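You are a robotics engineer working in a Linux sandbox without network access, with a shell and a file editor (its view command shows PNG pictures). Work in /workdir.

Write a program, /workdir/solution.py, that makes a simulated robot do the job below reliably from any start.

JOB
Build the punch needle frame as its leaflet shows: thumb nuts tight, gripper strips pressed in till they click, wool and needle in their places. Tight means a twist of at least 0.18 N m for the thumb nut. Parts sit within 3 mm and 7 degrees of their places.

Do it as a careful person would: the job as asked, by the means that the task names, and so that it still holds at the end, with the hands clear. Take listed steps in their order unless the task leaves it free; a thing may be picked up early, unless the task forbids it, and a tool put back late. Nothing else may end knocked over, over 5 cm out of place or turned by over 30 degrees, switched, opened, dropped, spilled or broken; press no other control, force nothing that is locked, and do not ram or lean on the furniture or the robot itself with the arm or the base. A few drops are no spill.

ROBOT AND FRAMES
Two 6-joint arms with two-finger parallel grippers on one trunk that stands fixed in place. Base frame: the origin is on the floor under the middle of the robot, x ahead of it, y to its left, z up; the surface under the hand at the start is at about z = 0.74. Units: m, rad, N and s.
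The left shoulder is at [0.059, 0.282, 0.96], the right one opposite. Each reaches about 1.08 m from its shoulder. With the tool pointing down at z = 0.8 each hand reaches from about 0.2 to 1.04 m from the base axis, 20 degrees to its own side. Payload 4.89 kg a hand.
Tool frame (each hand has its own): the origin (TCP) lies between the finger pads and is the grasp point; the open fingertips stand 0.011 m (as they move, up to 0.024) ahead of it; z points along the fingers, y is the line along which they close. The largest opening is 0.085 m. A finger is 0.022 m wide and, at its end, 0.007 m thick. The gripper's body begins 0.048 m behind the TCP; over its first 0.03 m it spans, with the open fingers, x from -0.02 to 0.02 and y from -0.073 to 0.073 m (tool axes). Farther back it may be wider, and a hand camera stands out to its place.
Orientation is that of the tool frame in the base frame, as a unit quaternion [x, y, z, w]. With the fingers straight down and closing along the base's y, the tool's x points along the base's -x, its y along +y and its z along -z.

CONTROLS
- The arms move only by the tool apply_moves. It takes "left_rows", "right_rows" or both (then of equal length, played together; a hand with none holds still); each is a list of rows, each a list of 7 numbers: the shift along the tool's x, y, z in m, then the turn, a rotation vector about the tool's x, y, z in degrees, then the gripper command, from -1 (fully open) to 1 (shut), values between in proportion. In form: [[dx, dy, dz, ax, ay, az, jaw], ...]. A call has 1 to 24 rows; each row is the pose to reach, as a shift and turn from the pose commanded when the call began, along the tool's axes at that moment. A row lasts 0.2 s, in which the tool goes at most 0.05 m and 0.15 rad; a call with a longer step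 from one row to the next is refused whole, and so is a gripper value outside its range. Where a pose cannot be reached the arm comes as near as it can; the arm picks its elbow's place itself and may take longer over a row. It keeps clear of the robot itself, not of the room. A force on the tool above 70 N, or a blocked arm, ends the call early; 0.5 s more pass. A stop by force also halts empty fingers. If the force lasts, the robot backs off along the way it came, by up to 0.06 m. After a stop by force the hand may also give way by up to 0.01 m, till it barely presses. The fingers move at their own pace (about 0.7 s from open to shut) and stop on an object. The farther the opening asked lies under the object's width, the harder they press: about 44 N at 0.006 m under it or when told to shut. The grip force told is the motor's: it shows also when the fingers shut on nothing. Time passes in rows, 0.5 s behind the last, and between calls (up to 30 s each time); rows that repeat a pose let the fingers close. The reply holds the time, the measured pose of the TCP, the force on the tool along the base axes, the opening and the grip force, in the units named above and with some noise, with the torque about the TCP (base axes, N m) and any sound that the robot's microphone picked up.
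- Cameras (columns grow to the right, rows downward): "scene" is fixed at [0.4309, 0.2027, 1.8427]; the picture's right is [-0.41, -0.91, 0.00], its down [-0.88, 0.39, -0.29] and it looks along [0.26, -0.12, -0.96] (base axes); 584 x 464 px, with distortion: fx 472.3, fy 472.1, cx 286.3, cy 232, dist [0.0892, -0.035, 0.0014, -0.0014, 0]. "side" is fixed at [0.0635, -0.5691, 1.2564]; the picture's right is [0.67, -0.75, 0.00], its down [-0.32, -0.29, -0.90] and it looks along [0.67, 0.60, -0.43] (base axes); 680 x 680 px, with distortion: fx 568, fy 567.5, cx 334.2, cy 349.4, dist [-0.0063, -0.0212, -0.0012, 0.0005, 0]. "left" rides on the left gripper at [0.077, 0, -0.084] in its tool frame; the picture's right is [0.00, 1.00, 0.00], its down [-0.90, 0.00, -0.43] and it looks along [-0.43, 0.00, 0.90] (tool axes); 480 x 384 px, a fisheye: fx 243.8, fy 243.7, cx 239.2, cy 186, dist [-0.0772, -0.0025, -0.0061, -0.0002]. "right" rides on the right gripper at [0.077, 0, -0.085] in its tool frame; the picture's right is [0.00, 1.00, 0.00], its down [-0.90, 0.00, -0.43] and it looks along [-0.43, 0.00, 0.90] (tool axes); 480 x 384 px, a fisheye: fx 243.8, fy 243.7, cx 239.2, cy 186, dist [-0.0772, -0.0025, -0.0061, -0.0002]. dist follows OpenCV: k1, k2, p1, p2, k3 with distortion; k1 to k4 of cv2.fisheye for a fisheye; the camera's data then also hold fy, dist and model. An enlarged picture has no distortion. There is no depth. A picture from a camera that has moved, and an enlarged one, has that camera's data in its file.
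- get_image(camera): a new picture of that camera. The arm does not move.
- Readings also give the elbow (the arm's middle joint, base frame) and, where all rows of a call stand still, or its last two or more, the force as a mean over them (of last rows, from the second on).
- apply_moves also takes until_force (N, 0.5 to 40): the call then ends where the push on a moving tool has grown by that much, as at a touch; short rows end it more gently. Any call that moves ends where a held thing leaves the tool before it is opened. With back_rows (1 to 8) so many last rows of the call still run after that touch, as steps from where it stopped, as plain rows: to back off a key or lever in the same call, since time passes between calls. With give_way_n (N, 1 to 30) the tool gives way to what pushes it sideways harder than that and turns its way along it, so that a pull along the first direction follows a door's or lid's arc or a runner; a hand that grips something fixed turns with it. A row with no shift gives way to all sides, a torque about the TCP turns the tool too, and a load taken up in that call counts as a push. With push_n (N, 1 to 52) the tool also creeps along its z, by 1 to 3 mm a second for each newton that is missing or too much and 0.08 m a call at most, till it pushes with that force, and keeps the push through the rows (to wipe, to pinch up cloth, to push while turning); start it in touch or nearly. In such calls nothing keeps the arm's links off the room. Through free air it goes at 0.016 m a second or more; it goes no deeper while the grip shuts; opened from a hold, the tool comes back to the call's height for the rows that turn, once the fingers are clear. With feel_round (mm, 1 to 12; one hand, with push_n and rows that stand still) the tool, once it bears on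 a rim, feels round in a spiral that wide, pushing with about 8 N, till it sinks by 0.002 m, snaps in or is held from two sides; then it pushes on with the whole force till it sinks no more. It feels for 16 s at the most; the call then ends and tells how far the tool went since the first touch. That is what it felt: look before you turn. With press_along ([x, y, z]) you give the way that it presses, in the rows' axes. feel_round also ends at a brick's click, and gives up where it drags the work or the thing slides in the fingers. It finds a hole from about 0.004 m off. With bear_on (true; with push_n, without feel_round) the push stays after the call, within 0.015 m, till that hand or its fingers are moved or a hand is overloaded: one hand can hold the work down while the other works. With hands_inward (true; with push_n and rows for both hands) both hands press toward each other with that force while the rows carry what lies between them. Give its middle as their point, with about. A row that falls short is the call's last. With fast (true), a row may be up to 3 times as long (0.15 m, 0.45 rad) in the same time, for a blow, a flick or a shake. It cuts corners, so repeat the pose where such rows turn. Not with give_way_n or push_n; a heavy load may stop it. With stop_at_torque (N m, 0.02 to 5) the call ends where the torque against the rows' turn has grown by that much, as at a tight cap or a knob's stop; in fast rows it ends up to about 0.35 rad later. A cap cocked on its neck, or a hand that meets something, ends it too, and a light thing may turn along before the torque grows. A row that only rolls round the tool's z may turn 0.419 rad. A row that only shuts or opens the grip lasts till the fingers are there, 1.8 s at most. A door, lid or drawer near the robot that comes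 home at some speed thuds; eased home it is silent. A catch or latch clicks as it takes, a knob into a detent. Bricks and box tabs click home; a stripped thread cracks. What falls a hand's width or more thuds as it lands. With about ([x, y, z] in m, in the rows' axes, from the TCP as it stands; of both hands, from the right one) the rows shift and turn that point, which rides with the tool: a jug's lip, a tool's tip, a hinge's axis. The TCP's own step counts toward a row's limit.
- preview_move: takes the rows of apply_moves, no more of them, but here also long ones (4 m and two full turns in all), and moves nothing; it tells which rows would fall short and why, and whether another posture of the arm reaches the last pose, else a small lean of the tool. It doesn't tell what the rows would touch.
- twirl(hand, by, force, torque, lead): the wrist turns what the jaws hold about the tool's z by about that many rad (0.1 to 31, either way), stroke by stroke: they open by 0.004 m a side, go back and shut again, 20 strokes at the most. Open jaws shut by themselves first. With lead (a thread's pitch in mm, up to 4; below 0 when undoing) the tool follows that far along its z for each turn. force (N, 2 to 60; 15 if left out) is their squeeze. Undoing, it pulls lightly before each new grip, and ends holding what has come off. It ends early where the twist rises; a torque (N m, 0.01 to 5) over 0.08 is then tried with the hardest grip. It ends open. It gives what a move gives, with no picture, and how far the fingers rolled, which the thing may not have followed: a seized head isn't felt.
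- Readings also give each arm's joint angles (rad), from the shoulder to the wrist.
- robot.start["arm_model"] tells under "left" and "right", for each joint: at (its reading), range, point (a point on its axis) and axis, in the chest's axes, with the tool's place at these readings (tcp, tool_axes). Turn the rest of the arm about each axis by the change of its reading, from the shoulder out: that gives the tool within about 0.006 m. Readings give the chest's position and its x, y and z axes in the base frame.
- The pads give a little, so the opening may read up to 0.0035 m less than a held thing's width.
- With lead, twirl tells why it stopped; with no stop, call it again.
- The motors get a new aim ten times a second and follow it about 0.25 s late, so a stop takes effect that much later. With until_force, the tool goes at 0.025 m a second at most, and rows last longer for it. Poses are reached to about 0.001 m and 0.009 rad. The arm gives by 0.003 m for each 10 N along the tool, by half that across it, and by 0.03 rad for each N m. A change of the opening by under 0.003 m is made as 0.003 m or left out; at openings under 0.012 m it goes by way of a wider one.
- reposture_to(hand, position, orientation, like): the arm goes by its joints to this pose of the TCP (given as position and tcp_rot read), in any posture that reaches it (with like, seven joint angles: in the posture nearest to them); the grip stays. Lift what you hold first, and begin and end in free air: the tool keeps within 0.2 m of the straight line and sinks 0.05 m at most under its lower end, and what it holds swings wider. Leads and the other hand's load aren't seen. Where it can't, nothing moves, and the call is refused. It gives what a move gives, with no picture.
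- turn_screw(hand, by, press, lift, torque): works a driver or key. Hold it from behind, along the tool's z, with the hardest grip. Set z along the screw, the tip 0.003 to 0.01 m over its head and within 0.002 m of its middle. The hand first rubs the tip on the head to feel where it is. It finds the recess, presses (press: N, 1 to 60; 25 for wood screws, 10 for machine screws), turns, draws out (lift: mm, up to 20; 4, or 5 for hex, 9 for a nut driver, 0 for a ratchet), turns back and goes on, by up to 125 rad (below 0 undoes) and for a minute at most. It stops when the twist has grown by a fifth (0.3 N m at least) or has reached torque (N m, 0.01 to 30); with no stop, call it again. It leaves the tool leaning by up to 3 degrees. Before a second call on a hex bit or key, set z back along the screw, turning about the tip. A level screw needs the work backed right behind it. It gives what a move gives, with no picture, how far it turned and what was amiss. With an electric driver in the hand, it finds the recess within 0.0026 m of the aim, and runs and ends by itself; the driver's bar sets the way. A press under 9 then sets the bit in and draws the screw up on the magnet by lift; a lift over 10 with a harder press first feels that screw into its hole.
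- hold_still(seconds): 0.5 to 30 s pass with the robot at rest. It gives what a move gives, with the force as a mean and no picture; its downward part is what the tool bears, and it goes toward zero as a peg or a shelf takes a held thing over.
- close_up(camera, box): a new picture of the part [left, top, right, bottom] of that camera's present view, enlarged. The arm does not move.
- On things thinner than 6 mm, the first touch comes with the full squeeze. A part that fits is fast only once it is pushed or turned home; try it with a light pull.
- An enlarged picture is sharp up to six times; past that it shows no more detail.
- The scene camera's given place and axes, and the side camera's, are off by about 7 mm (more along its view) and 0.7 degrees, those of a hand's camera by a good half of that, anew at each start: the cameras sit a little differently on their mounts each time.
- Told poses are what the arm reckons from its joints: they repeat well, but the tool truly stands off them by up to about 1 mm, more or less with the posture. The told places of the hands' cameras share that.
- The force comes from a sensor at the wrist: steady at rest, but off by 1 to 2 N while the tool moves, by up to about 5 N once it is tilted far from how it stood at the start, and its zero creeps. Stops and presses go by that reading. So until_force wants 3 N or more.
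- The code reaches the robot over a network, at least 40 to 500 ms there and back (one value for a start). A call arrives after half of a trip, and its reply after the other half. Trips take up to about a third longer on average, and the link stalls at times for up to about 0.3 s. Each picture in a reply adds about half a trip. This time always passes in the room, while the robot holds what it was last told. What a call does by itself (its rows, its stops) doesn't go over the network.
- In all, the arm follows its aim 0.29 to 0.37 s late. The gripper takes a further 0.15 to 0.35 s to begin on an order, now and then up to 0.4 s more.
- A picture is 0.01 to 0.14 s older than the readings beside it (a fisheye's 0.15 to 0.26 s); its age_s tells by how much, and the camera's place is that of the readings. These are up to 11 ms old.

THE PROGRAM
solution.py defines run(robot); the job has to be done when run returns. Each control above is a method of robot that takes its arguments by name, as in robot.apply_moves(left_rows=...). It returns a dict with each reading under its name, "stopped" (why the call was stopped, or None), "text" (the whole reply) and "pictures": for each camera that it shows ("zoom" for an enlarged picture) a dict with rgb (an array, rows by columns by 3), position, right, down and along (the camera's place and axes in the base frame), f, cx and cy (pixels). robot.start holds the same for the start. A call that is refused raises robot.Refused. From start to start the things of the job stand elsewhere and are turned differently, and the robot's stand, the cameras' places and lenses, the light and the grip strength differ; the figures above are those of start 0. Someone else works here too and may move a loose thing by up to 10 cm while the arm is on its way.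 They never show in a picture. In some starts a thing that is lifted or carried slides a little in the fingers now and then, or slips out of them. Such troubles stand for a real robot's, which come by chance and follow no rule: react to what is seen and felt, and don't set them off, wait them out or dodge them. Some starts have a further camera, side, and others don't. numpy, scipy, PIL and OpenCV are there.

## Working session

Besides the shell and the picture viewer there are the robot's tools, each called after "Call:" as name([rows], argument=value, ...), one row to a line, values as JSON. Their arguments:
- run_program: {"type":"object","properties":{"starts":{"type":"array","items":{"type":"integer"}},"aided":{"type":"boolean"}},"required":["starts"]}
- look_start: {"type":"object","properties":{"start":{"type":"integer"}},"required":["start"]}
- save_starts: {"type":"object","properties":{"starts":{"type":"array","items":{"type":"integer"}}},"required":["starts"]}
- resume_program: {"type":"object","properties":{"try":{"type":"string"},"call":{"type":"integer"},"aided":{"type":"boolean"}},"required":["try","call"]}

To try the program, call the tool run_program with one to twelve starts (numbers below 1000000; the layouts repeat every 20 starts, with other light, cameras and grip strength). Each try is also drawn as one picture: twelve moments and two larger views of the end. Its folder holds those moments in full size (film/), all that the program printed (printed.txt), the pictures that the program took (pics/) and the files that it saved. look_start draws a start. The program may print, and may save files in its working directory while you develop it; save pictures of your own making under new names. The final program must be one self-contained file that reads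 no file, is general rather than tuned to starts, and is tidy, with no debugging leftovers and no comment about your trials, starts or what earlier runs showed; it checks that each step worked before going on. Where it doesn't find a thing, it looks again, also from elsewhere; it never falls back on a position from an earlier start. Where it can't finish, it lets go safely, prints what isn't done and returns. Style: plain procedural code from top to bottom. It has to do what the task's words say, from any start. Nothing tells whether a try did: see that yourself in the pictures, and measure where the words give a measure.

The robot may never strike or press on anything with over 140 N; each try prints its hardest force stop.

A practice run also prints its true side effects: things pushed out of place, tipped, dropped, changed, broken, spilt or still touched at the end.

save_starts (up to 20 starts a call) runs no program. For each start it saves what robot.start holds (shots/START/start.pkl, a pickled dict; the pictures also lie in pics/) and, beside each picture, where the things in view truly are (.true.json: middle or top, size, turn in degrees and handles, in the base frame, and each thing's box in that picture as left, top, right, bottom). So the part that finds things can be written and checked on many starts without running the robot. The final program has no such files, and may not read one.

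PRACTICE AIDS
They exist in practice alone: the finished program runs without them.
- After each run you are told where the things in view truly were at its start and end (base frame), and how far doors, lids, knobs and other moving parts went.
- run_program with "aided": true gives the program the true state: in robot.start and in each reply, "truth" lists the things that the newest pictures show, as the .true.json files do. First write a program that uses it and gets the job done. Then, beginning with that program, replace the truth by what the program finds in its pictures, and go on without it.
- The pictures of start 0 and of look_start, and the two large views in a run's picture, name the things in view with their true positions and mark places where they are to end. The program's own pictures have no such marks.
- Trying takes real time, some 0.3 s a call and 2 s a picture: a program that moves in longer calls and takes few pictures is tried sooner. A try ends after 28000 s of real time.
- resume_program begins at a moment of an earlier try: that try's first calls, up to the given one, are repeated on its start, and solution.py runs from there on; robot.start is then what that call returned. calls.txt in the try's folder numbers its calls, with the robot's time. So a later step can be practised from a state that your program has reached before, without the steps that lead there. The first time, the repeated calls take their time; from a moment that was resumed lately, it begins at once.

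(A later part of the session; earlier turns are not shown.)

```bash
cd /workdir && cat src/p4_job.py
```

```text
# ---------------------------------------------------------------- handling

def close_on(hand, thing, grasp, width):
    """Shuts the fingers on a thing and checks that they hold it."""
    squeeze = 0.0045 if thing["name"] == "wool" else 0.007
    opening = set_jaws(hand, width - squeeze)
    if not width - 0.0055 < opening < width + 0.004 or readings[hand + "_grip_force"] < 3:
        set_jaws(hand, width + 0.012)
        raise Setback(f"the fingers missed the {thing['name']}")
    thing.update(hand=hand, grip=inv(grasp), width=width, seat=None)


def check_grip(hand, thing):
    """Measures how a thing sits in the hand, which it may have slid or swung in."""
    if not holds(hand, thing):
        raise Setback(f"the {thing['name']} has slipped out")
    pads = tool[hand] @ pose((0, 0, 0.012))
    before, hull = thing["pose"], put(thing["pose"], thing["kind"]["hull"])
    picture = snap(hand, hull[norm(hull - pads[:3, 3], axis=1) < 0.11], 0.012)
    if measure([picture], thing, HELD, pads) < 0.35:
        thing["pose"] = before
        raise Setback(f"the {thing['name']} does not show in the hand")
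    thing["grip"] = inv(tool[hand]) @ thing["pose"]


def take_hold(thing, way):
    """Takes a last look, comes down over the thing by feel and grips it."""
    hand, grasp = way["hand"], way["grasp"]
    thing["pose"] = thing["origin"] = way["twin"]
    set_jaws(hand, way["opening"])
    travel(hand, viewpoint(hand, middle_of(thing), 0.19 + 0.3 * thing["kind"]["size"], thing["pose"] @ grasp))
    leeway = (0.003, 0.003, 0.0007, 0.002, 0.002, 0.02 if thing["kind"]["folds"] < 5 else 1e-4)
    if settle([picture_of(hand, thing)], thing, leeway, (0.003, 0.003, 0, 0, 0, 0), 4) < GOOD:
        forget(thing)
        raise Setback(f"the {thing['name']} has been moved")
    target = thing["pose"] @ grasp
    travel(hand, shifted(target, 0.045 * UP))
    trim(hand, shifted(target, 0.045 * UP))
    if feel(hand, -0.045 * UP) > 0.002:
        raise Setback(f"the fingers met something on their way to the {thing['name']}")
    close_on(hand, thing, grasp, way["width"])


def trim(hand, target, about=None):
    """Takes out most of what the arm has missed of a target pose, caring most for the point about."""
    about = target[:3, 3] if about is None else about
    for turning in (True, False):
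        turn = turn_of(target @ inv(tool[hand]))
        turn *= turning * np.interp(norm(turn), (0.004, 0.0041, 0.008, 0.02), (0, 0.4, 0.4, 0.9))
        missed = about - put(tool[hand] @ inv(target), about)
        if norm(missed) > 0.0004 or turn.any():
            missed *= np.interp(norm(missed), (0.0006, 0.0015), (0.6, 1))
            follow(hand, [shifted(turned(aim[hand], turn, about), missed)])


def let_go(hand, opening, away):
    thing = held_by(hand)
    if thing:
        thing["hand"] = None
    set_jaws(hand, opening)
    follow(hand, slide(aim[hand], shifted(aim[hand], away), 0.012))


def pass_over(giver, thing, grasp, width):
    """Passes a thing to the other hand, which takes it with that grasp."""
    taker, first, first_width = OTHER[giver], inv(thing["grip"]), thing["width"]
    T = meeting(giver, first, grasp)
    if T is None:
        raise Setback("the hands cannot meet")
    travel(giver, T @ first)
    check_grip(giver, thing)
    set_jaws(taker, width + 0.012)
    target = thing["pose"] @ grasp
    travel(taker, target @ pose((0, 0, -0.06)), alone=False)
    trim(taker, target @ pose((0, 0, -0.06)))
    try:
        if feel(taker, 0.06 * target[:3, 2]) > 0.002:
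            raise Setback("the hands met too early")
        close_on(taker, thing, grasp, width)
    except Setback:
        follow(taker, slide(aim[taker], aim[taker] @ pose((0, 0, -0.06)), 0.012))
        raise
    let_go(giver, first_width + 0.012, -0.06 * aim[giver][:3, 2])
    park(giver)
    check_grip(taker, thing)


def check_base(hand, pictures):
    """Measures the base anew; if it is not where it was, looks for it from farther off."""
    base = named("base")[0]
    before = base["pose"]
    if settle(pictures, base, (0.002, 0.002, 0.0007, 0.001, 0.001, 0.01), (0.004, 0.004, 0, 0, 0, 0.02), 2) > GOOD:
        return True
    move(base, before)
    picture = look(hand, before[:3, 3], 0.45, 0.28)
    trials = []
    for _, T in [(1, before)] + guesses(picture, "base", before[:3, 3], 0.13, base["kind"]["rests"]):
        move(base, min((T, T @ flat(0, 0, 0, np.pi)), key=lambda T: apart(T, before)[1]))
        trials.append((refit([picture], base, LEVEL, 0.005), base["pose"]))
    score, T = max(trials, key=lambda pair: pair[0])
    move(base, T if score > GOOD else before)
    return False


HOSTS = {"nut": "leg", "wool": "spindle", "long strip": "long rail", "short strip": "short rail"}
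ANCHORS = {"leg": [(0, 0, 0.126)], "spindle": [(0, 0, 0.085)],
           "long rail": [(-0.07, 0, 0.02), (0.07, 0, 0.02)], "short rail": [(-0.04, 0, 0.02), (0.04, 0, 0.02)]}


def hosts_of(name, ideal):
    """The mounted parts that a part at this place of the base goes onto."""
    return [t for t in named(HOSTS.get(name)) if t["seat"] is not None
            and (np.abs((inv(ideal) @ t["ideal"])[:2, 3]) < [KINDS[name]["size"] / 2, 0.015]).all()]


def goal_of(name, ideal):
    """Where a part is to be set down: over its place on the base, following the parts that it goes onto."""
    hosts = hosts_of(name, ideal)
    if hosts:
        planned, found = (np.vstack([put(t[key], ANCHORS[t["name"]]) for t in hosts]) for key in ("ideal", "seat"))
        (ax, ay, _), (bx, by, _) = planned[-1] - planned[0], found[-1] - found[0]
        turn = np.arctan2(ax * by - ay * bx, ax * bx + ay * by) * UP
        ideal = shifted(turned(ideal, turn, planned.mean(0)), (found - planned).mean(0) * [1, 1, 0])
    return shifted(named("base")[0]["pose"] @ ideal, PROUD.get(name, 0) * UP)


def take_aim(hand, thing, ideal):
    """From above a place on the base: measures the held thing, the base and the parts there.
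    False if the hand had to go away to find the base."""
    base = named("base")[0]
    check_grip(hand, thing)
    picture = snap(hand, put(base["pose"] @ ideal, grid((-0.14, 0.14), (-0.14, 0.14), [0])), 0)
    if not check_base(hand, [picture]):
        return False
    for host in hosts_of(thing["name"], ideal):
        before = host["pose"]
        picture = picture_of(hand, host)
        if refit([picture], host, (0.0005, 0.0005, 0.0002, 0.003, 0.003, 0.005), 0.0015) > GOOD:
            host["seat"] = inv(base["pose"]) @ host["pose"]
        else:
            host["pose"] = before
    return True


def lower(hand, thing, goal, depth):
    """Lowers a held thing into or onto the goal by feel; returns the opening to let go with."""
    base = named("base")[0]
    actual = ([inv(thing["grip"])], [thing["width"]], None)
    costs, choices = rate_grasps(hand, thing, goal, depth + 0.02, [np.array(column) for column in actual])
    if costs[0] == np.inf:
        raise Setback(f"the {thing['name']} cannot be put there as it is held")
    goal, opening = choices[0]
    ideal = inv(base["pose"]) @ goal
    if thing["ideal"] is not None:
        ideal = min(twins(thing, thing["ideal"]), key=lambda T: apart(T, ideal)[1])

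    def still_to_go():
        return (put(thing["pose"], thing["kind"]["hull"]) - put(goal, thing["kind"]["hull"]))[:, 2].max()

    for _ in range(4):
        travel(hand, shifted(goal, (depth + 0.02) * UP) @ inv(thing["grip"]))
        if floor_at(goal[None, :3, 3])[0] > TABLE + 0.02:
            found = take_aim(hand, thing, ideal)
            goal = goal_of(thing["name"], ideal)
            if not found:
                continue
        entry = shifted(goal, (depth + 0.004) * UP) @ inv(thing["grip"])
        follow(hand, slide(aim[hand], entry, 0.008))
        trim(hand, entry, goal[:3, 3])
        feel(hand, -(depth + 0.01) * UP)
        print("   lower", thing["name"], "short", round(still_to_go() * 1000, 1))
        if still_to_go() < 0.0025:
            return opening
        press(hand, 10, 1, feel_round=3)
        feel(hand, -max(still_to_go() + 0.004, 0.001) * UP)
        if "strip" in thing["name"] and clicked(goal):
            return opening
        if thing["kind"]["size"] > 0.09:
            check_grip(hand, thing)
        print("   felt round", round(still_to_go() * 1000, 1))
        if still_to_go() < depth / 2 or not rise(hand, depth + 0.012 - (thing["pose"] - goal)[2, 3]):
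            return opening
    raise Setback(f"the {thing['name']} does not go in")


def misplacement(thing, ideal):
    """How far a thing is from its place on the base: at its middle, in height at its ends, and in angle."""
    place, kind = named("base")[0]["pose"] @ ideal, thing["kind"]
    place = min(twins(thing, place), key=lambda T: apart(thing["pose"], T)[1])
    askew = apart(thing["pose"], place)[1] if kind["folds"] < 5 else np.arccos(np.clip(thing["pose"][2, 2], -1, 1))
    height = np.abs(put(thing["pose"], kind["hull"]) - put(place, kind["hull"]))[:, 2].max()
    return norm((middle_of(thing) - put(place, kind["middle"]))[:2]), height, askew


def confirm(hand, thing, ideal):
    """Looks whether a part that was let go sits in its place, and if so counts it as mounted."""
    base = named("base")[0]
    pictures = two_views(hand, thing, 0.07)
    if not check_base(hand, pictures):
        raise Setback("the base did not show where it was")
    ideal = min(twins(thing, ideal), key=lambda T: apart(base["pose"] @ T, thing["pose"])[1])
    thing["pose"] = shifted(goal_of(thing["name"], ideal), -PROUD.get(thing["name"], 0) * UP)
    score = measure(pictures, thing)
    off, high, askew = misplacement(thing, ideal)
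    print("   confirm", round(float(score), 2), round(off * 1000, 1), round(high * 1000, 1), round(np.degrees(askew), 1))
    if score < GOOD or off > 0.0026 or high > 0.0026 or askew > 0.1:
        raise Setback(f"the {thing['name']} does not sit in its place")
    seat = inv(base["pose"]) @ thing["pose"]
    thing.update(ideal=ideal, seat=flat(*seat[:2, 3], ideal[2, 3], turn_of(seat)[2]) if "rail" in thing["name"] else ideal)
    move(base, base["pose"])


def carry(thing, way):
    """Carries a thing as planned and lowers it; returns the hand and the opening to let go with."""
    take_hold(thing, way)
    if not rise(way["hand"], 0.05):
        let_go(way["hand"], way["opening"], 0.04 * UP)
        raise Setback(f"the {thing['name']} is stuck")
    check_grip(way["hand"], thing)
    if way["second"]:
        pass_over(way["hand"], thing, *way["second"])
    hand = thing["hand"]
    return hand, lower(hand, thing, way["goal"], way["depth"])


def holds(hand, thing):
    return readings[hand + "_opening"] > thing["width"] - 0.0055 and readings[hand + "_grip_force"] > 3


def set_down(hand, thing):
    """Puts a held thing back, or on a free place; failing that, sets it down there just as it is held."""
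    thing["ideal"], places = None, list(itertools.islice(resting_places(thing), 8))
    for place, depth in [(thing["origin"], max(DEPTHS[thing["name"]], SETTING_DOWN)), *places]:
        with suppress(Setback):
            if holds(hand, thing):
                return let_go(hand, lower(hand, thing, place, depth), 0.04 * UP)
    for place, _ in places[::-1]:
        with suppress(Setback):
            if holds(hand, thing):
                travel(hand, shifted(aim[hand], place[:3, 3] + 0.1 * UP - middle_of(thing)))
                break
    if holds(hand, thing):
        feel(hand, (TABLE - middle_of(thing)[2]) * UP)
    forget(thing)
    let_go(hand, thing["width"] + 0.012, 0.03 * UP)


def regroup():
    """After a setback: lifts the hands, sees whether the base has moved, and empties the hands."""
    base = named("base")[0]
    before = base["pose"]
    call("hold_still", seconds=0.5)
    for hand in HANDS:
        if held_by(hand) and not holds(hand, held_by(hand)):
            forget(held_by(hand))
        if tool[hand][2, 3] < 0.89:
            rise(hand, 0.91 - tool[hand][2, 3])
    with suppress(Setback):
        hand = "right" if held_by("left") else "left"
        check_base(hand, [look(hand, before[:3, 3], 0.42, 0.22)])
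        if apart(before, base["pose"])[0] > 0.005:
            find_trays(base)
    for hand in HANDS:
        if held_by(hand):
            with suppress(Setback):
                set_down(hand, held_by(hand))


PITCH, FLAT, TWIST = 0.001, np.pi / 6, 0.3


def swing(hand, nut, to_sink):
    """How far back and how far on (clockwise from above) the hand can swing about a nut's axis."""
    packed, balls = obstacles(nut), gripper_balls(nut["width"] + 0.008)
    ends = []
    for way in (-1, 1):
        angles = way * np.arange(37) * np.pi / 36
        poses = np.array([shifted(turned(aim[hand], -a * UP, middle_of(nut)), -to_sink * UP) for a in angles])
        spare, roll, _, joints = posture(hand, poses)
        clear = [clearance(packed, T, balls, 0.001) > 0 for T in poses]
        free = (spare > 0) & (np.abs(np.diff(roll, prepend=roll[0])) < 1) & (arm_clearance(packed, joints) > 0.01) & clear
        ends.append(angles[max(np.argmin(np.r_[free, False]) - 1, 0)])
    return ends


def tighten(hand, nut):
    """Turns a held nut down its stud stroke by stroke, at last step by step until the twist is well over what is asked."""
    start, axis, seat = aim[hand], middle_of(nut), named("base")[0]["pose"] @ nut["ideal"]
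    to_sink = max((nut["pose"] - seat)[2, 3], 0)
    back, on = swing(hand, nut, to_sink)
    nut["hand"], angle, turns, snug = None, 0.0, 0.0, False

    def at(a):
        return shifted(turned(start, -a * UP, axis), -min(turns * PITCH, to_sink) * UP)

    while turns < 12 and on - back > FLAT:
        flats = int((angle - max(back, min(on, np.pi / 2) - np.pi)) / FLAT + 1e-6)
        jaws[hand] = nut["width"] + 0.008
        follow(hand, [aim[hand]] + [at(a) for a in np.linspace(angle, angle - flats * FLAT, 4 * flats + 1)])
        angle, idle = angle - flats * FLAT, readings[hand + "_wrist_torque"][2]
        jaws[hand] = nut["width"] - 0.007
        if snug:
            for angle in np.arange(angle, min(on, angle + 1), 0.03):
                follow(hand, [at(angle)])
                if readings[hand + "_wrist_torque"][2] - idle > TWIST and holds(hand, nut):
                    nut["pose"] = shifted(nut["pose"], -to_sink * UP)
                    return
            turns, snug = turns + 0.15, False
            continue
        end = min(on, angle + np.pi)
        poses = [aim[hand]] + [at(a) for a in np.linspace(angle, end, int((end - angle) / 0.144) + 2)[1:]]
        stopped = call("apply_moves", **rows(hand, poses), stop_at_torque=0.14)["stopped"]
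        aim[hand], snug = tool[hand] if stopped else poses[-1], bool(stopped)
        swung = (1 - turn_of(aim[hand] @ inv(at(angle)))[2]) % (2 * np.pi) - 1
        angle, turns = angle + swung, turns + max(swung / (2 * np.pi), 0.1)
        if not holds(hand, nut) or stopped and "torque" not in stopped:
            break
    let_go(hand, nut["width"] + 0.012, 0.04 * UP)
    raise Setback("the nut does not draw tight")


def click_in(hand, strip, grasp):
    """Presses on a strip with the shut fingers, harder and harder, until it is heard to click."""
    for along in (0, 0.3, -0.3):
        if clicked(strip["pose"]):
            return
        set_jaws(hand, 0)
        tips = strip["pose"] @ pose((along * strip["kind"]["size"], 0, 0.016), turn_of(grasp))
        target = shifted(tips @ pose((0, 0, -fingertip(0))), (0.02 + 0.011 * abs(tips[2, 0])) * UP)
        travel(hand, target)
        trim(hand, target)
        sits = abs(feel(hand, -0.026 * UP) - 0.0055) < 0.0035
        for force in (22, 36, 50):
            if sits and not clicked(strip["pose"]):
                press(hand, force, 2)
        follow(hand, slide(aim[hand], shifted(aim[hand], 0.03 * UP), 0.01))
        if not sits:
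            break
    if not clicked(strip["pose"]):
        raise Setback(f"the {strip['name']} does not click in")


# ---------------------------------------------------------------- the job

# The leaflet's steps, each with its parts and their poses on the base; within a step the order is free.
STEPS = [[("spindle", flat(0.135, 0.06, -0.019))] + [("leg", flat(x, y, -0.018)) for x, y in np.array(CORNERS) / 1000],
         [("long rail", flat(-0.032, y, 0.0745)) for y in (0.085, -0.085)],
         [("short rail", flat(x, 0, 0.0745, np.pi / 2)) for x in (0.083, -0.147)],
         [("nut", flat(x, y, 0.0945)) for x, y in np.array(CORNERS) / 1000],
         [("long strip", flat(-0.032, y, 0.0885)) for y in (0.085, -0.085)]
         + [("short strip", flat(x, 0, 0.0885, np.pi / 2)) for x in (-0.147, 0.083)]
         + [("wool", flat(0.135, 0.06, 0)), ("needle", flat(0.135, -0.06, -0.014))]]
TRIES = 6


def choose(name, goal):
    """Finds and measures a loose part for the goal: one that is under way, else the nearest that gave least trouble."""
    loose = [t for t in named(name) if t["seat"] is None]
    if not loose:
        if name in last_seen:
            with suppress(Setback):
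                return examine(add(name, goal))
        return hunt(name, last_seen.get(name, goal[:3, 3]))

    def rank(thing):
        distance = norm(middle_of(thing)[:2] - goal[:2, 3])
        return distance > 0.01, thing.get("trouble", 0), distance

    thing = min(loose, key=rank)
    thing["trouble"] = thing.get("trouble", 0) + 1
    return examine(thing)


def advance(name, ideal):
    """Brings one such part a step nearer to its place on the base; True once it is there."""
    goal = goal_of(name, ideal)
    thing = choose(name, goal)
    off, high, askew = misplacement(thing, ideal)
    there = off < 0.003 and high < PROUD.get(name, 0) + 0.002 and askew < 0.1
    way = route(thing, thing["pose"], 0) if there and name in PROUD else None if there else plan(thing, goal)
    if not way and (name in PROUD or not there):
        raise Setback(f"there is no way to take the {name}")
    arrives = there or way["goal"] is goal
    thing["ideal"] = ideal if arrives else None
    hand, opening, grasp = (way["hand"], way["opening"], way["grasp"]) if way else (nearer_hand(goal[:3, 3]), None, None)
    if not there:
        hand, opening = carry(thing, way)
        grasp = inv(thing["grip"])
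    elif name == "nut":
        take_hold(thing, way)
    if arrives and name == "nut":
        tighten(hand, thing)
    if not there or name == "nut":
        let_go(hand, opening, (0.04 + (0.03 if name == "wool" else 0)) * UP)
    if not arrives:
        thing["trouble"] = -1
        return False
    if "strip" in name:
        click_in(hand, thing, grasp)
    confirm(hand, thing, ideal)
    return True


def missing(parts):
    """Those of the parts that are not mounted yet."""
    return [(name, ideal) for name, ideal in parts
            if not any(t["seat"] is not None and apart(t["ideal"], ideal)[0] < 0.003 for t in named(name))]


def do_step(parts):
    """Mounts the parts of a step, coming back later to one that gives trouble."""
    queue = [(name, ideal, 1) for name, ideal in missing(parts)]
    while queue:
        name, ideal, tries = queue.pop(0)
        try:
            if advance(name, ideal):
                continue
            turn = 0
        except Setback as setback:
            print(f"Setback: {setback}.")
            regroup()
            turn = len(queue) if tries > 2 else 0
        if tries < TRIES:
            queue.insert(turn, (name, ideal, tries + 1))


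def prepare(robot):
    link.update(robot=robot, cameras=robot.start["pictures"])
    note(robot.start)
    for hand in HANDS:
        aim[hand], jaws[hand] = tool[hand], readings[hand + "_opening"]
    for hand in HANDS:
        park(hand)
        set_jaws(hand, 0.02)
    survey(find_base())


def run(robot):
    try:
        prepare(robot)
        for parts in STEPS:
            do_step(parts)
            if missing(parts):
                break
    except Setback as setback:
        print(f"Giving up: {setback}.")
    for hand in HANDS:
        with suppress(Setback):
            park(hand)
    left = [name for parts in STEPS for name, _ in missing(parts)]
    print("Not mounted: " + ", ".join(left) + "." if left else "The frame is built.")
```

```bash
cd /workdir && cat dev/h.py dev/mk.py dev/ed.py lg.sh build.sh; cat dev/show.py; cat dev/t9.py
```

```text
# ======== development harness ========
import pickle,time,base64,zlib,sys,builtins,traceback
np.set_printoptions(precision=1,suppress=True,linewidth=200)
LOGF=open('log.txt','w'); N=[0]; PICS=[]; T0=time.time()
def log(*a): builtins.print('[%d]'%N[0],*a,file=LOGF,flush=True)
def print(*a):
    log(*a)
    if not str(a[0]).startswith(' '): builtins.print('[%d]'%N[0],*a)
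_call=call
def call(control,**a):
    N[0]+=1
    r=_call(control,**a)
    h=a.get('hand') or ('left' if 'left_rows' in a else 'right')
    opts={k:v for k,v in a.items() if 'rows' not in k and k not in('box','camera','press_along')}
    if control!='close_up':
        skip=('left_','right_','chest','clock','left ','right ')
        extra=[l for l in r['text'].split('\n') if l.strip() and (not l.startswith(skip)) and 'allow' not in l and 'stops so far' not in l]
        if opts or r['stopped'] or extra or VERBOSE or norm(r[h+'_contact_force'])>8:
            log('     .',control,h,opts,'p',tool[h][:3,3]*1e3,'F',r[h+'_contact_force'],'M',r[h+'_wrist_torque'],'w %.1f g %.0f'%(1e3*r[h+'_opening'],r[h+'_grip_force']),'STOP:'+r['stopped'][:150] if r['stopped'] else '',' / '.join(extra)[:400])
    return r
VERBOSE=False
_snap=snap
def snap(*a,**k):
    p=_snap(*a,**k); q={k:v for k,v in p.items() if k not in('smooth','maps','rgb','free')}
    q.update(n=N[0],jpg=cv2.imencode('.png',p['rgb'])[1],free=cv2.imencode('.png',p['free'])[1],tool=tool[p['hand']].copy(),by=sys._getframe(1).f_code.co_name+'<'+sys._getframe(2).f_code.co_name,things=state_things(),fits=[],mount=mount[p['hand']].copy(),wood=dict(wood))
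    p['rec']=q; PICS.append(q); return p
def state_things(): return [{k:v for k,v in t.items() if k!='kind'} for t in things]
def logged(f):
    def g(pictures,thing,*a,**k):
        b=thing['pose']; fr=sys._getframe(1); who=fr.f_code.co_name; s=f(pictures,thing,*a,**k)
        if who=='measure': who=fr.f_back.f_code.co_name
        if who not in('spot','survey','settle'):
            fr=tool[thing['hand']] if thing.get('hand') else np.eye(4); m=thing['kind']['middle']
            log('    fit',who,thing['name'],'%.2f'%s,'d',fr[:3,:3].T@(put(thing['pose'],m)-put(b,m))*1e3,np.round(fr[:3,:3].T@turn_of(thing['pose']@inv(b))*1e3).astype(int),'at',thing['pose'][:3,3]*1e3,np.round(thing.get('ripples',[]),1) if who=='examine' and 'ripples' in thing else '')
            for p in pictures:
                if 'rec' in p: p['rec']['fits'].append((thing['name'],thing['pose'].copy(),float(s)))
        return s
    return g
refit=logged(refit); settle=logged(settle)
def _init(self,m): Exception.__init__(self,m); log('    !',m)
Setback.__init__=_init
_trim=trim
def trim(hand,target,about=None):
    e=lambda:(tool[hand]@inv(target)); ab=target[:3,3] if about is None else about
    b=((put(e(),ab)-ab)*1e3,turn_of(e())*1e3); _trim(hand,target,about); log('    trim',*b,'->',(put(e(),ab)-ab)*1e3,turn_of(e())*1e3)
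_plan=plan
def plan(thing,goal):
    t=time.time(); w=_plan(thing,goal)
    if w: T=w['twin']@w['grasp']; log('  plan',thing['name'],w['hand'],'pass' if w['second'] else '','' if w['goal'] is goal else 'relay','cost %.2f lean %d open %.0f'%(w['cost'],np.degrees(np.arccos(-T[2,2].clip(-1,1)))+.5,w['opening']*1e3),'grasp',w['grasp'][:3,3]*1e3,'%.0fs'%(time.time()-t))
    return w
_close_on=close_on
def close_on(hand,thing,*a):
    try: _close_on(hand,thing,*a)
    finally: log('    closed w %.1f g %.0f'%(readings[hand+'_opening']*1e3,readings[hand+'_grip_force']),readings[hand+'_contact_force'])
def checkpoint(i):
    cams={h:{k:(v if k!='rgb' else v[:,:,:0]) for k,v in link['cameras'][h].items()} for h in HANDS}
    pickle.dump(dict(i=i,n=N[0],things=state_things(),mount=mount,wood=wood,aim=aim,jaws=jaws,cameras=cams,last_seen=last_seen,clicks=clicks,readings={k:v for k,v in readings.items() if k not in('pictures','truth','arm_model')}),open('ck%02d.pkl'%i,'wb')); log('CHECKPOINT',i,'%.0fs'%(time.time()-T0))
def restore(robot,blob):
    S=pickle.loads(zlib.decompress(base64.b64decode(blob))); link.update(robot=robot,cameras=S['cameras']); N[0]=S['n']
    things[:]=[dict({'ideal':None},**t,kind=KINDS[t['name']]) for t in S['things']]
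    for d,k in((mount,'mount'),(wood,'wood'),(aim,'aim'),(jaws,'jaws'),(last_seen,'last_seen'),(readings,'readings')): d.update(S[k])
    clicks[:]=S.get('clicks',[]); note(robot.start); return S['i']
RESUME=None; LAST=99
def run(robot):
    try:
        first=0
        if RESUME: first=restore(robot,RESUME)
        else:
            prepare(robot)
            for h in HANDS: log(h,mount[h][:3,3]*1e3,turn_of(mount[h])*1e3)
            log('survey',[(t['name'],round(float(t.get('score',0)),2)) for t in things if 'score' in t])
        seats=[p for S in STEPS for p in S]
        global advance
        _adv=advance; done=[first]
        def advance(name,ideal):
            if fresh[0]: checkpoint(done[0]); fresh[0]=False
            log('==',done[0],name); ok=_adv(name,ideal)
            if ok: done[0]+=1; fresh[0]=True
            return ok
        fresh=[True]
        for S in STEPS:
            todo=missing(S)[:max(0,LAST+1-done[0])]
            do_step(todo)
            if missing(todo): print('LEFT',[n for n,_ in missing(todo)]); break
        checkpoint(99); print('DONE',done[0],'%.0fs'%(time.time()-T0))
        for h in HANDS: park(h)
    except Setback as e: print('GAVE UP',e)
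    except Exception: log(traceback.format_exc()); raise
    finally: pickle.dump(PICS,open('pics.pkl','wb'))
#!/usr/bin/env python3
"""mk.py [last=N] [from=runs/dir:i] [extra.py]"""
import sys,base64,zlib,pickle,subprocess
tail='';files=['dev/h.py']
for a in sys.argv[1:]:
    if a.startswith('last='): tail+='LAST=%s\n'%a[5:]
    elif a.startswith('from='):
        d,i=a[5:].split(':'); b=open('/workdir/%s/ck%02d.pkl'%(d,int(i)),'rb').read(); print('call',pickle.loads(b)['n']); tail+='RESUME=%r\n'%base64.b64encode(zlib.compress(b)).decode()
    else: files.append(a)
open('/tmp/tail.py','w').write(tail); subprocess.run(['/workdir/build.sh',*files,'/tmp/tail.py'])
import glob
def sub(a,b,n=1):
    fs=[f for f in glob.glob('/workdir/src/p*.py') if a in open(f).read()]
    assert len(fs)==1,(a,fs); s=open(fs[0]).read(); assert s.count(a)==n,(a,s.count(a)); open(fs[0],'w').write(s.replace(a,b))
def redef(name,text):
    """replace a top-level function (text may hold several)"""
    import re
    for f in glob.glob('/workdir/src/p*.py'):
        s=open(f).read(); m=re.search(r'^def %s\(.*?(?=^\S|\Z)'%name,s,re.S|re.M) if False else re.search(r'^def %s\(.*?\n(?=\n\n|\Z)'%name,s,re.S|re.M)
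        if m: open(f,'w').write(s[:m.start()]+(text.strip('\n')+'\n' if text else '')+s[m.end()+(0 if text else 2):]); return
    raise KeyError(name)
#!/bin/bash
# lg.sh run from to [grep -v pattern]
awk -v a=$2 -v b=$3 '{n=substr($1,2)+0; if(n>=a&&n<=b) print}' runs/$1*/log.txt | grep -vE "${4:-^$}" | sed -E 's/ +/ /g; s/STOP:stopped in row [0-9]+ \((left|right) hand\): the force on the tool changed.*/TOUCH/; s/apply_moves //' | cut -c1-${W:-200}
#!/bin/bash
# ./build.sh [extra dev file ...]
cd /workdir; cat src/p*.py > dev/core.py; cat dev/core.py "$@" > solution.py; python3 -m py_compile solution.py
#!/usr/bin/env python3
"""show.py run n1 n2 ... : pictures of these calls with the best (green) and first (magenta) fits; -r raw; -a all things"""
import sys,glob,pickle; sys.path.insert(0,'/workdir/dev')
from core import *
import core
def pics(run): return pickle.load(open(glob.glob('/workdir/runs/%s*/pics.pkl'%run)[0],'rb'))
def revive(q):
    p=dict(q); p['rgb']=cv2.imdecode(q['jpg'],1); p['free']=cv2.imdecode(q['free'],0); p['maps']={}; p['smooth']=cv2.GaussianBlur(p['rgb'].astype(np.float32),(0,0),0.7)
    mount[p['hand']]=q['mount']; things[:]=[dict(t,kind=KINDS[t['name']]) for t in q['things']]; tool[p['hand']]=q['tool']
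    if 'wood' in q: wood.update(q['wood'])
    return p
def over(im,p,name,T,col,s):
    S=inv(eye_of(p))@T; e=outline(KINDS[name],inv(S)[:3,3]); at=pixels(p,put(S,e[:,:3]))
    for x,y in at:
        if abs(x)<2000 and abs(y)<2000: cv2.circle(im,(int((x+.5)*s),int((y+.5)*s)),1,col,-1)
def sheet(ims,cols,f='/tmp/s.png'):
    h=max(i.shape[0] for i in ims); w=max(i.shape[1] for i in ims); ims=[cv2.copyMakeBorder(i,0,h-i.shape[0],0,w-i.shape[1],0) for i in ims]
    while len(ims)%cols: ims.append(0*ims[0])
    cv2.imwrite(f,np.vstack([np.hstack(ims[i:i+cols]) for i in range(0,len(ims),cols)])[:,:,::-1])
if __name__=='__main__':
    P=pics(sys.argv[1]); ims=[]; ns=[int(a) for a in sys.argv[2:] if a.isdigit()]; s=1 if len(ns)>2 else 1.4
    for n in ns:
        q=min(P,key=lambda q:abs(q['n']-n)); p=revive(q); im=cv2.resize(p['rgb'],None,fx=s,fy=s)
        if '-a' in sys.argv:
            for t in things: over(im,p,t['name'],t['pose'],(0,255,255),s)
        if '-r' not in sys.argv:
            for name in {f[0] for f in q['fits']}-({'base'} if '-b' not in sys.argv else set()):
                F=[f for f in q['fits'] if f[0]==name]; over(im,p,name,max(F,key=lambda f:f[2])[1],(0,255,0),s)
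        cv2.putText(im,'%d %s %s'%(q['n'],q['by'],' '.join('%.2f'%f[2] for f in q['fits'][:3])),(4,16),0,0.5,(255,255,0),1); ims.append(im)
    sheet(ims,min(3,len(ims)) if len(ims)!=4 else 2)
def ck(run,i):
    S=pickle.load(open(glob.glob('/workdir/runs/%s*/ck%02d.pkl'%(run,i))[0],'rb')); things[:]=[dict(t,kind=KINDS[t['name']]) for t in S['things']]
    for d,k in((mount,'mount'),(wood,'wood'),(aim,'aim'),(jaws,'jaws'),(last_seen,'last_seen'),(readings,'readings')): d.update(S[k])
    tool.update(aim); return S
from util import *
t0=time.time()
for n in HOLDS: print(n,len(grasps_of(n)[0]),end='; ')
print(time.time()-t0)
def desc(w):
    if not w: return 'NONE'
    T=w['twin']@w['grasp']; return '%s%s%s %.1f t%d'%(w['hand'][0],'P' if w['second'] else '','' if w['goal'] is goal else 'R',w['cost'],np.degrees(np.arccos(-T[2,2].clip(-1,1)))+.5)
for k in map(int,sys.argv[1:]):
    things.clear(); TR=truth(k); t0=time.time()
    for n,T in TR: add(n,T)
    base=named('base')[0]; legs=sorted([t['pose'][:3,3] for t in named('leg')],key=lambda p:p[0]); out=[]
    if len(legs)==4:
        d=legs[-1]-legs[0]; T=flat(*np.mean(legs,0)[:2],TABLE,np.arctan2(d[1],d[0]))@flat(0,.085,0); add('wide tray',T); add('rack',T)
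        for i,n in enumerate(['long strip']*2+['short strip']*2): add(n,T@flat(-.04,.09-.042*i,.006))
    add('narrow tray',base['pose']@flat(0,-.18,-.024))
    for n,seats in STEPS:
        for ideal in seats:
            L=[t for t in named(n) if t['seat'] is None]; goal=goal_of(n,ideal)
            if not L: out.append(n+' missing'); continue
            t=min(L,key=lambda t:norm(middle_of(t)[:2]-goal[:2,3])); w=plan(t,goal); s=desc(w)
            if w and w['goal'] is not goal: t['pose']=w['goal']; s+='>'+desc(plan(t,goal))
            out.append(n[:7]+' '+s); t.update(pose=goal,seat=ideal,ideal=ideal)
    print(k,'%.0fs'%(time.time()-t0),' | '.join(out))
```

```bash
cd /workdir && for r in 40 41 42 43; do echo "== $r"; grep -nE "!|left the tool|CHECKPOINT" runs/019_start$r/log.txt | cut -c1-220; done
```

```text
== 40
4:[30] CHECKPOINT 0 74s
24:[58] CHECKPOINT 1 134s
61:[110] CHECKPOINT 2 229s
80:[138] CHECKPOINT 3 273s
88:[149]     ! the fingers met something on their way to the leg
100:[166]     ! the fingers met something on their way to the leg
111:[182]     ! the fingers met something on their way to the leg
136:[214] CHECKPOINT 4 385s
143:[225]     ! the fingers met something on their way to the leg
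155:[242]     ! the fingers met something on their way to the leg
166:[259]     ! the fingers met something on their way to the leg
172:[264] CHECKPOINT 99 469s
== 41
4:[30] CHECKPOINT 0 70s
27:[60] CHECKPOINT 1 142s
36:[74]      . apply_moves left {'until_force': 8} p [ 809.2 -235.8  878.9] F [0.0, -1.2, -0.8] M [0.08, -0.01, 0.01] w 18.8 g 0 STOP:stopped in row 7 (left hand): the held thing left the tool; the commanded pose is now 
37:[76]     ! the leg is stuck
51:[96]      . apply_moves left {} p [804.6 226.6 905.3] F [-0.5, 0.5, -0.2] M [-0.06, -0.1, -0.03] w 19.6 g 0 STOP:stopped in row 14 (left hand): the held thing left the tool; the commanded pose is now the measured one 
52:[96]     ! the left hand did not get through: stopped in row 14 (left hand): the held thing left the tool; the commanded pose is now the measured one
53:[96] Setback: the left hand did not get through: stopped in row 14 (left hand): the held thing left the tool; the commanded pose is now the measured one.
74:[128] CHECKPOINT 2 249s
78:[133]     ! the leg is not where it was seen
87:[145]     ! the leg has been moved
94:[153]     ! the leg is not where it was seen
113:[182] CHECKPOINT 3 331s
117:[186]     ! the leg is not where it was seen
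120:[204]     ! the leg is not where it was seen
134:[224]     ! the leg does not show in the hand
155:[255]     ! the leg does not show in the hand
176:[285]     ! the leg does not show in the hand
208:[328] CHECKPOINT 4 661s
212:[333]     ! the leg is not where it was seen
215:[351]     ! the leg is not where it was seen
218:[358]     ! the leg is not where it was seen
239:[389] CHECKPOINT 5 802s
247:[402]      . apply_moves left {'until_force': 8} p [710.8 542.6 797.7] F [-0.7, -0.2, 0.0] M [0.03, -0.11, -0.02] w 21.6 g 0 STOP:stopped in row 6 (left hand): the held thing left the tool; the commanded pose is now 
248:[404]     ! the long rail is stuck
271:[436] CHECKPOINT 6 887s
279:[449]     ! the fingers missed the long rail
288:[457]     ! the long rail is not where it was seen
295:[464]     ! the long rail is not where it was seen
298:[474]     ! the long rail is not where it was seen
316:[504] CHECKPOINT 7 1006s
338:[534] CHECKPOINT 8 1069s
362:[564] CHECKPOINT 9 1134s
407:[723] CHECKPOINT 10 1906s
460:[812] CHECKPOINT 11 2424s
515:[922] CHECKPOINT 12 3089s
546:[1001] CHECKPOINT 13 3568s
577:[1045] CHECKPOINT 14 3726s
603:[1077] CHECKPOINT 15 3872s
634:[1116] CHECKPOINT 16 3990s
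660:[1153] CHECKPOINT 17 4069s
679:[1181] CHECKPOINT 18 4129s
683:[1186]     ! the needle is not where it was seen
690:[1195]     ! the needle is not where it was seen
693:[1219]     ! the needle is not where it was seen
694:[1262]     ! no needle was found
701:[1270]     ! the needle is not where it was seen
704:[1282]     ! the needle is not where it was seen
707:[1298]     ! the needle is not where it was seen
708:[1341]     ! no needle was found
715:[1349]     ! the needle is not where it was seen
718:[1361]     ! the needle is not where it was seen
721:[1377]     ! the needle is not where it was seen
722:[1420]     ! no needle was found
729:[1428]     ! the needle is not where it was seen
732:[1452]     ! the needle is not where it was seen
733:[1495]     ! no needle was found
740:[1503]     ! the needle is not where it was seen
743:[1515]     ! the needle is not where it was seen
746:[1531]     ! the needle is not where it was seen
747:[1574]     ! no needle was found
752:[1577] CHECKPOINT 99 4979s
== 42
4:[30] CHECKPOINT 0 76s
22:[59] CHECKPOINT 1 142s
41:[89] CHECKPOINT 2 205s
49:[101]     ! the fingers met something on their way to the leg
73:[133] CHECKPOINT 3 282s
96:[164] CHECKPOINT 4 357s
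114:[190] CHECKPOINT 5 401s
133:[217] CHECKPOINT 6 465s
149:[242] CHECKPOINT 7 513s
171:[272] CHECKPOINT 8 607s
194:[302] CHECKPOINT 9 680s
229:[381] CHECKPOINT 10 1163s
262:[463] CHECKPOINT 11 1590s
292:[542] CHECKPOINT 12 2053s
326:[642] CHECKPOINT 13 2731s
364:[693] CHECKPOINT 14 2885s
392:[728] CHECKPOINT 15 2996s
423:[778] CHECKPOINT 16 3132s
447:[816] CHECKPOINT 17 3249s
466:[844] CHECKPOINT 18 3301s
484:[870] CHECKPOINT 99 3357s
== 43
4:[30] CHECKPOINT 0 73s
22:[57] CHECKPOINT 1 134s
42:[86] CHECKPOINT 2 191s
63:[114] CHECKPOINT 3 237s
83:[142] CHECKPOINT 4 280s
103:[169] CHECKPOINT 5 316s
121:[197] CHECKPOINT 6 367s
139:[225] CHECKPOINT 7 421s
157:[251] CHECKPOINT 8 466s
165:[264]      . apply_moves left {'until_force': 8} p [625.2 494.1 820. ] F [-0.8, -0.2, -0.5] M [0.02, -0.11, -0.02] w 22.8 g 0 STOP:stopped in row 10 (left hand): the held thing left the tool; the commanded pose is no
166:[266]     ! the short rail is stuck
194:[300] CHECKPOINT 9 553s
226:[387] CHECKPOINT 10 980s
259:[464] CHECKPOINT 11 1366s
267:[476]      . apply_moves left {'until_force': 8} p [472.  281.1 824.8] F [-0.5, 1.0, -0.3] M [-0.13, -0.1, -0.02] w 19.1 g 0 STOP:stopped in row 11 (left hand): the held thing left the tool; the commanded pose is now
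268:[478]     ! the nut is stuck
310:[640] CHECKPOINT 12 2154s
314:[646]     ! the nut is not where it was seen
321:[653]     ! the nut is not where it was seen
369:[740] CHECKPOINT 13 2699s
395:[778] CHECKPOINT 14 2780s
425:[821] CHECKPOINT 15 2973s
461:[874] CHECKPOINT 16 3117s
487:[917] CHECKPOINT 17 3218s
506:[946] CHECKPOINT 18 3277s
527:[975] CHECKPOINT 99 3342s
```

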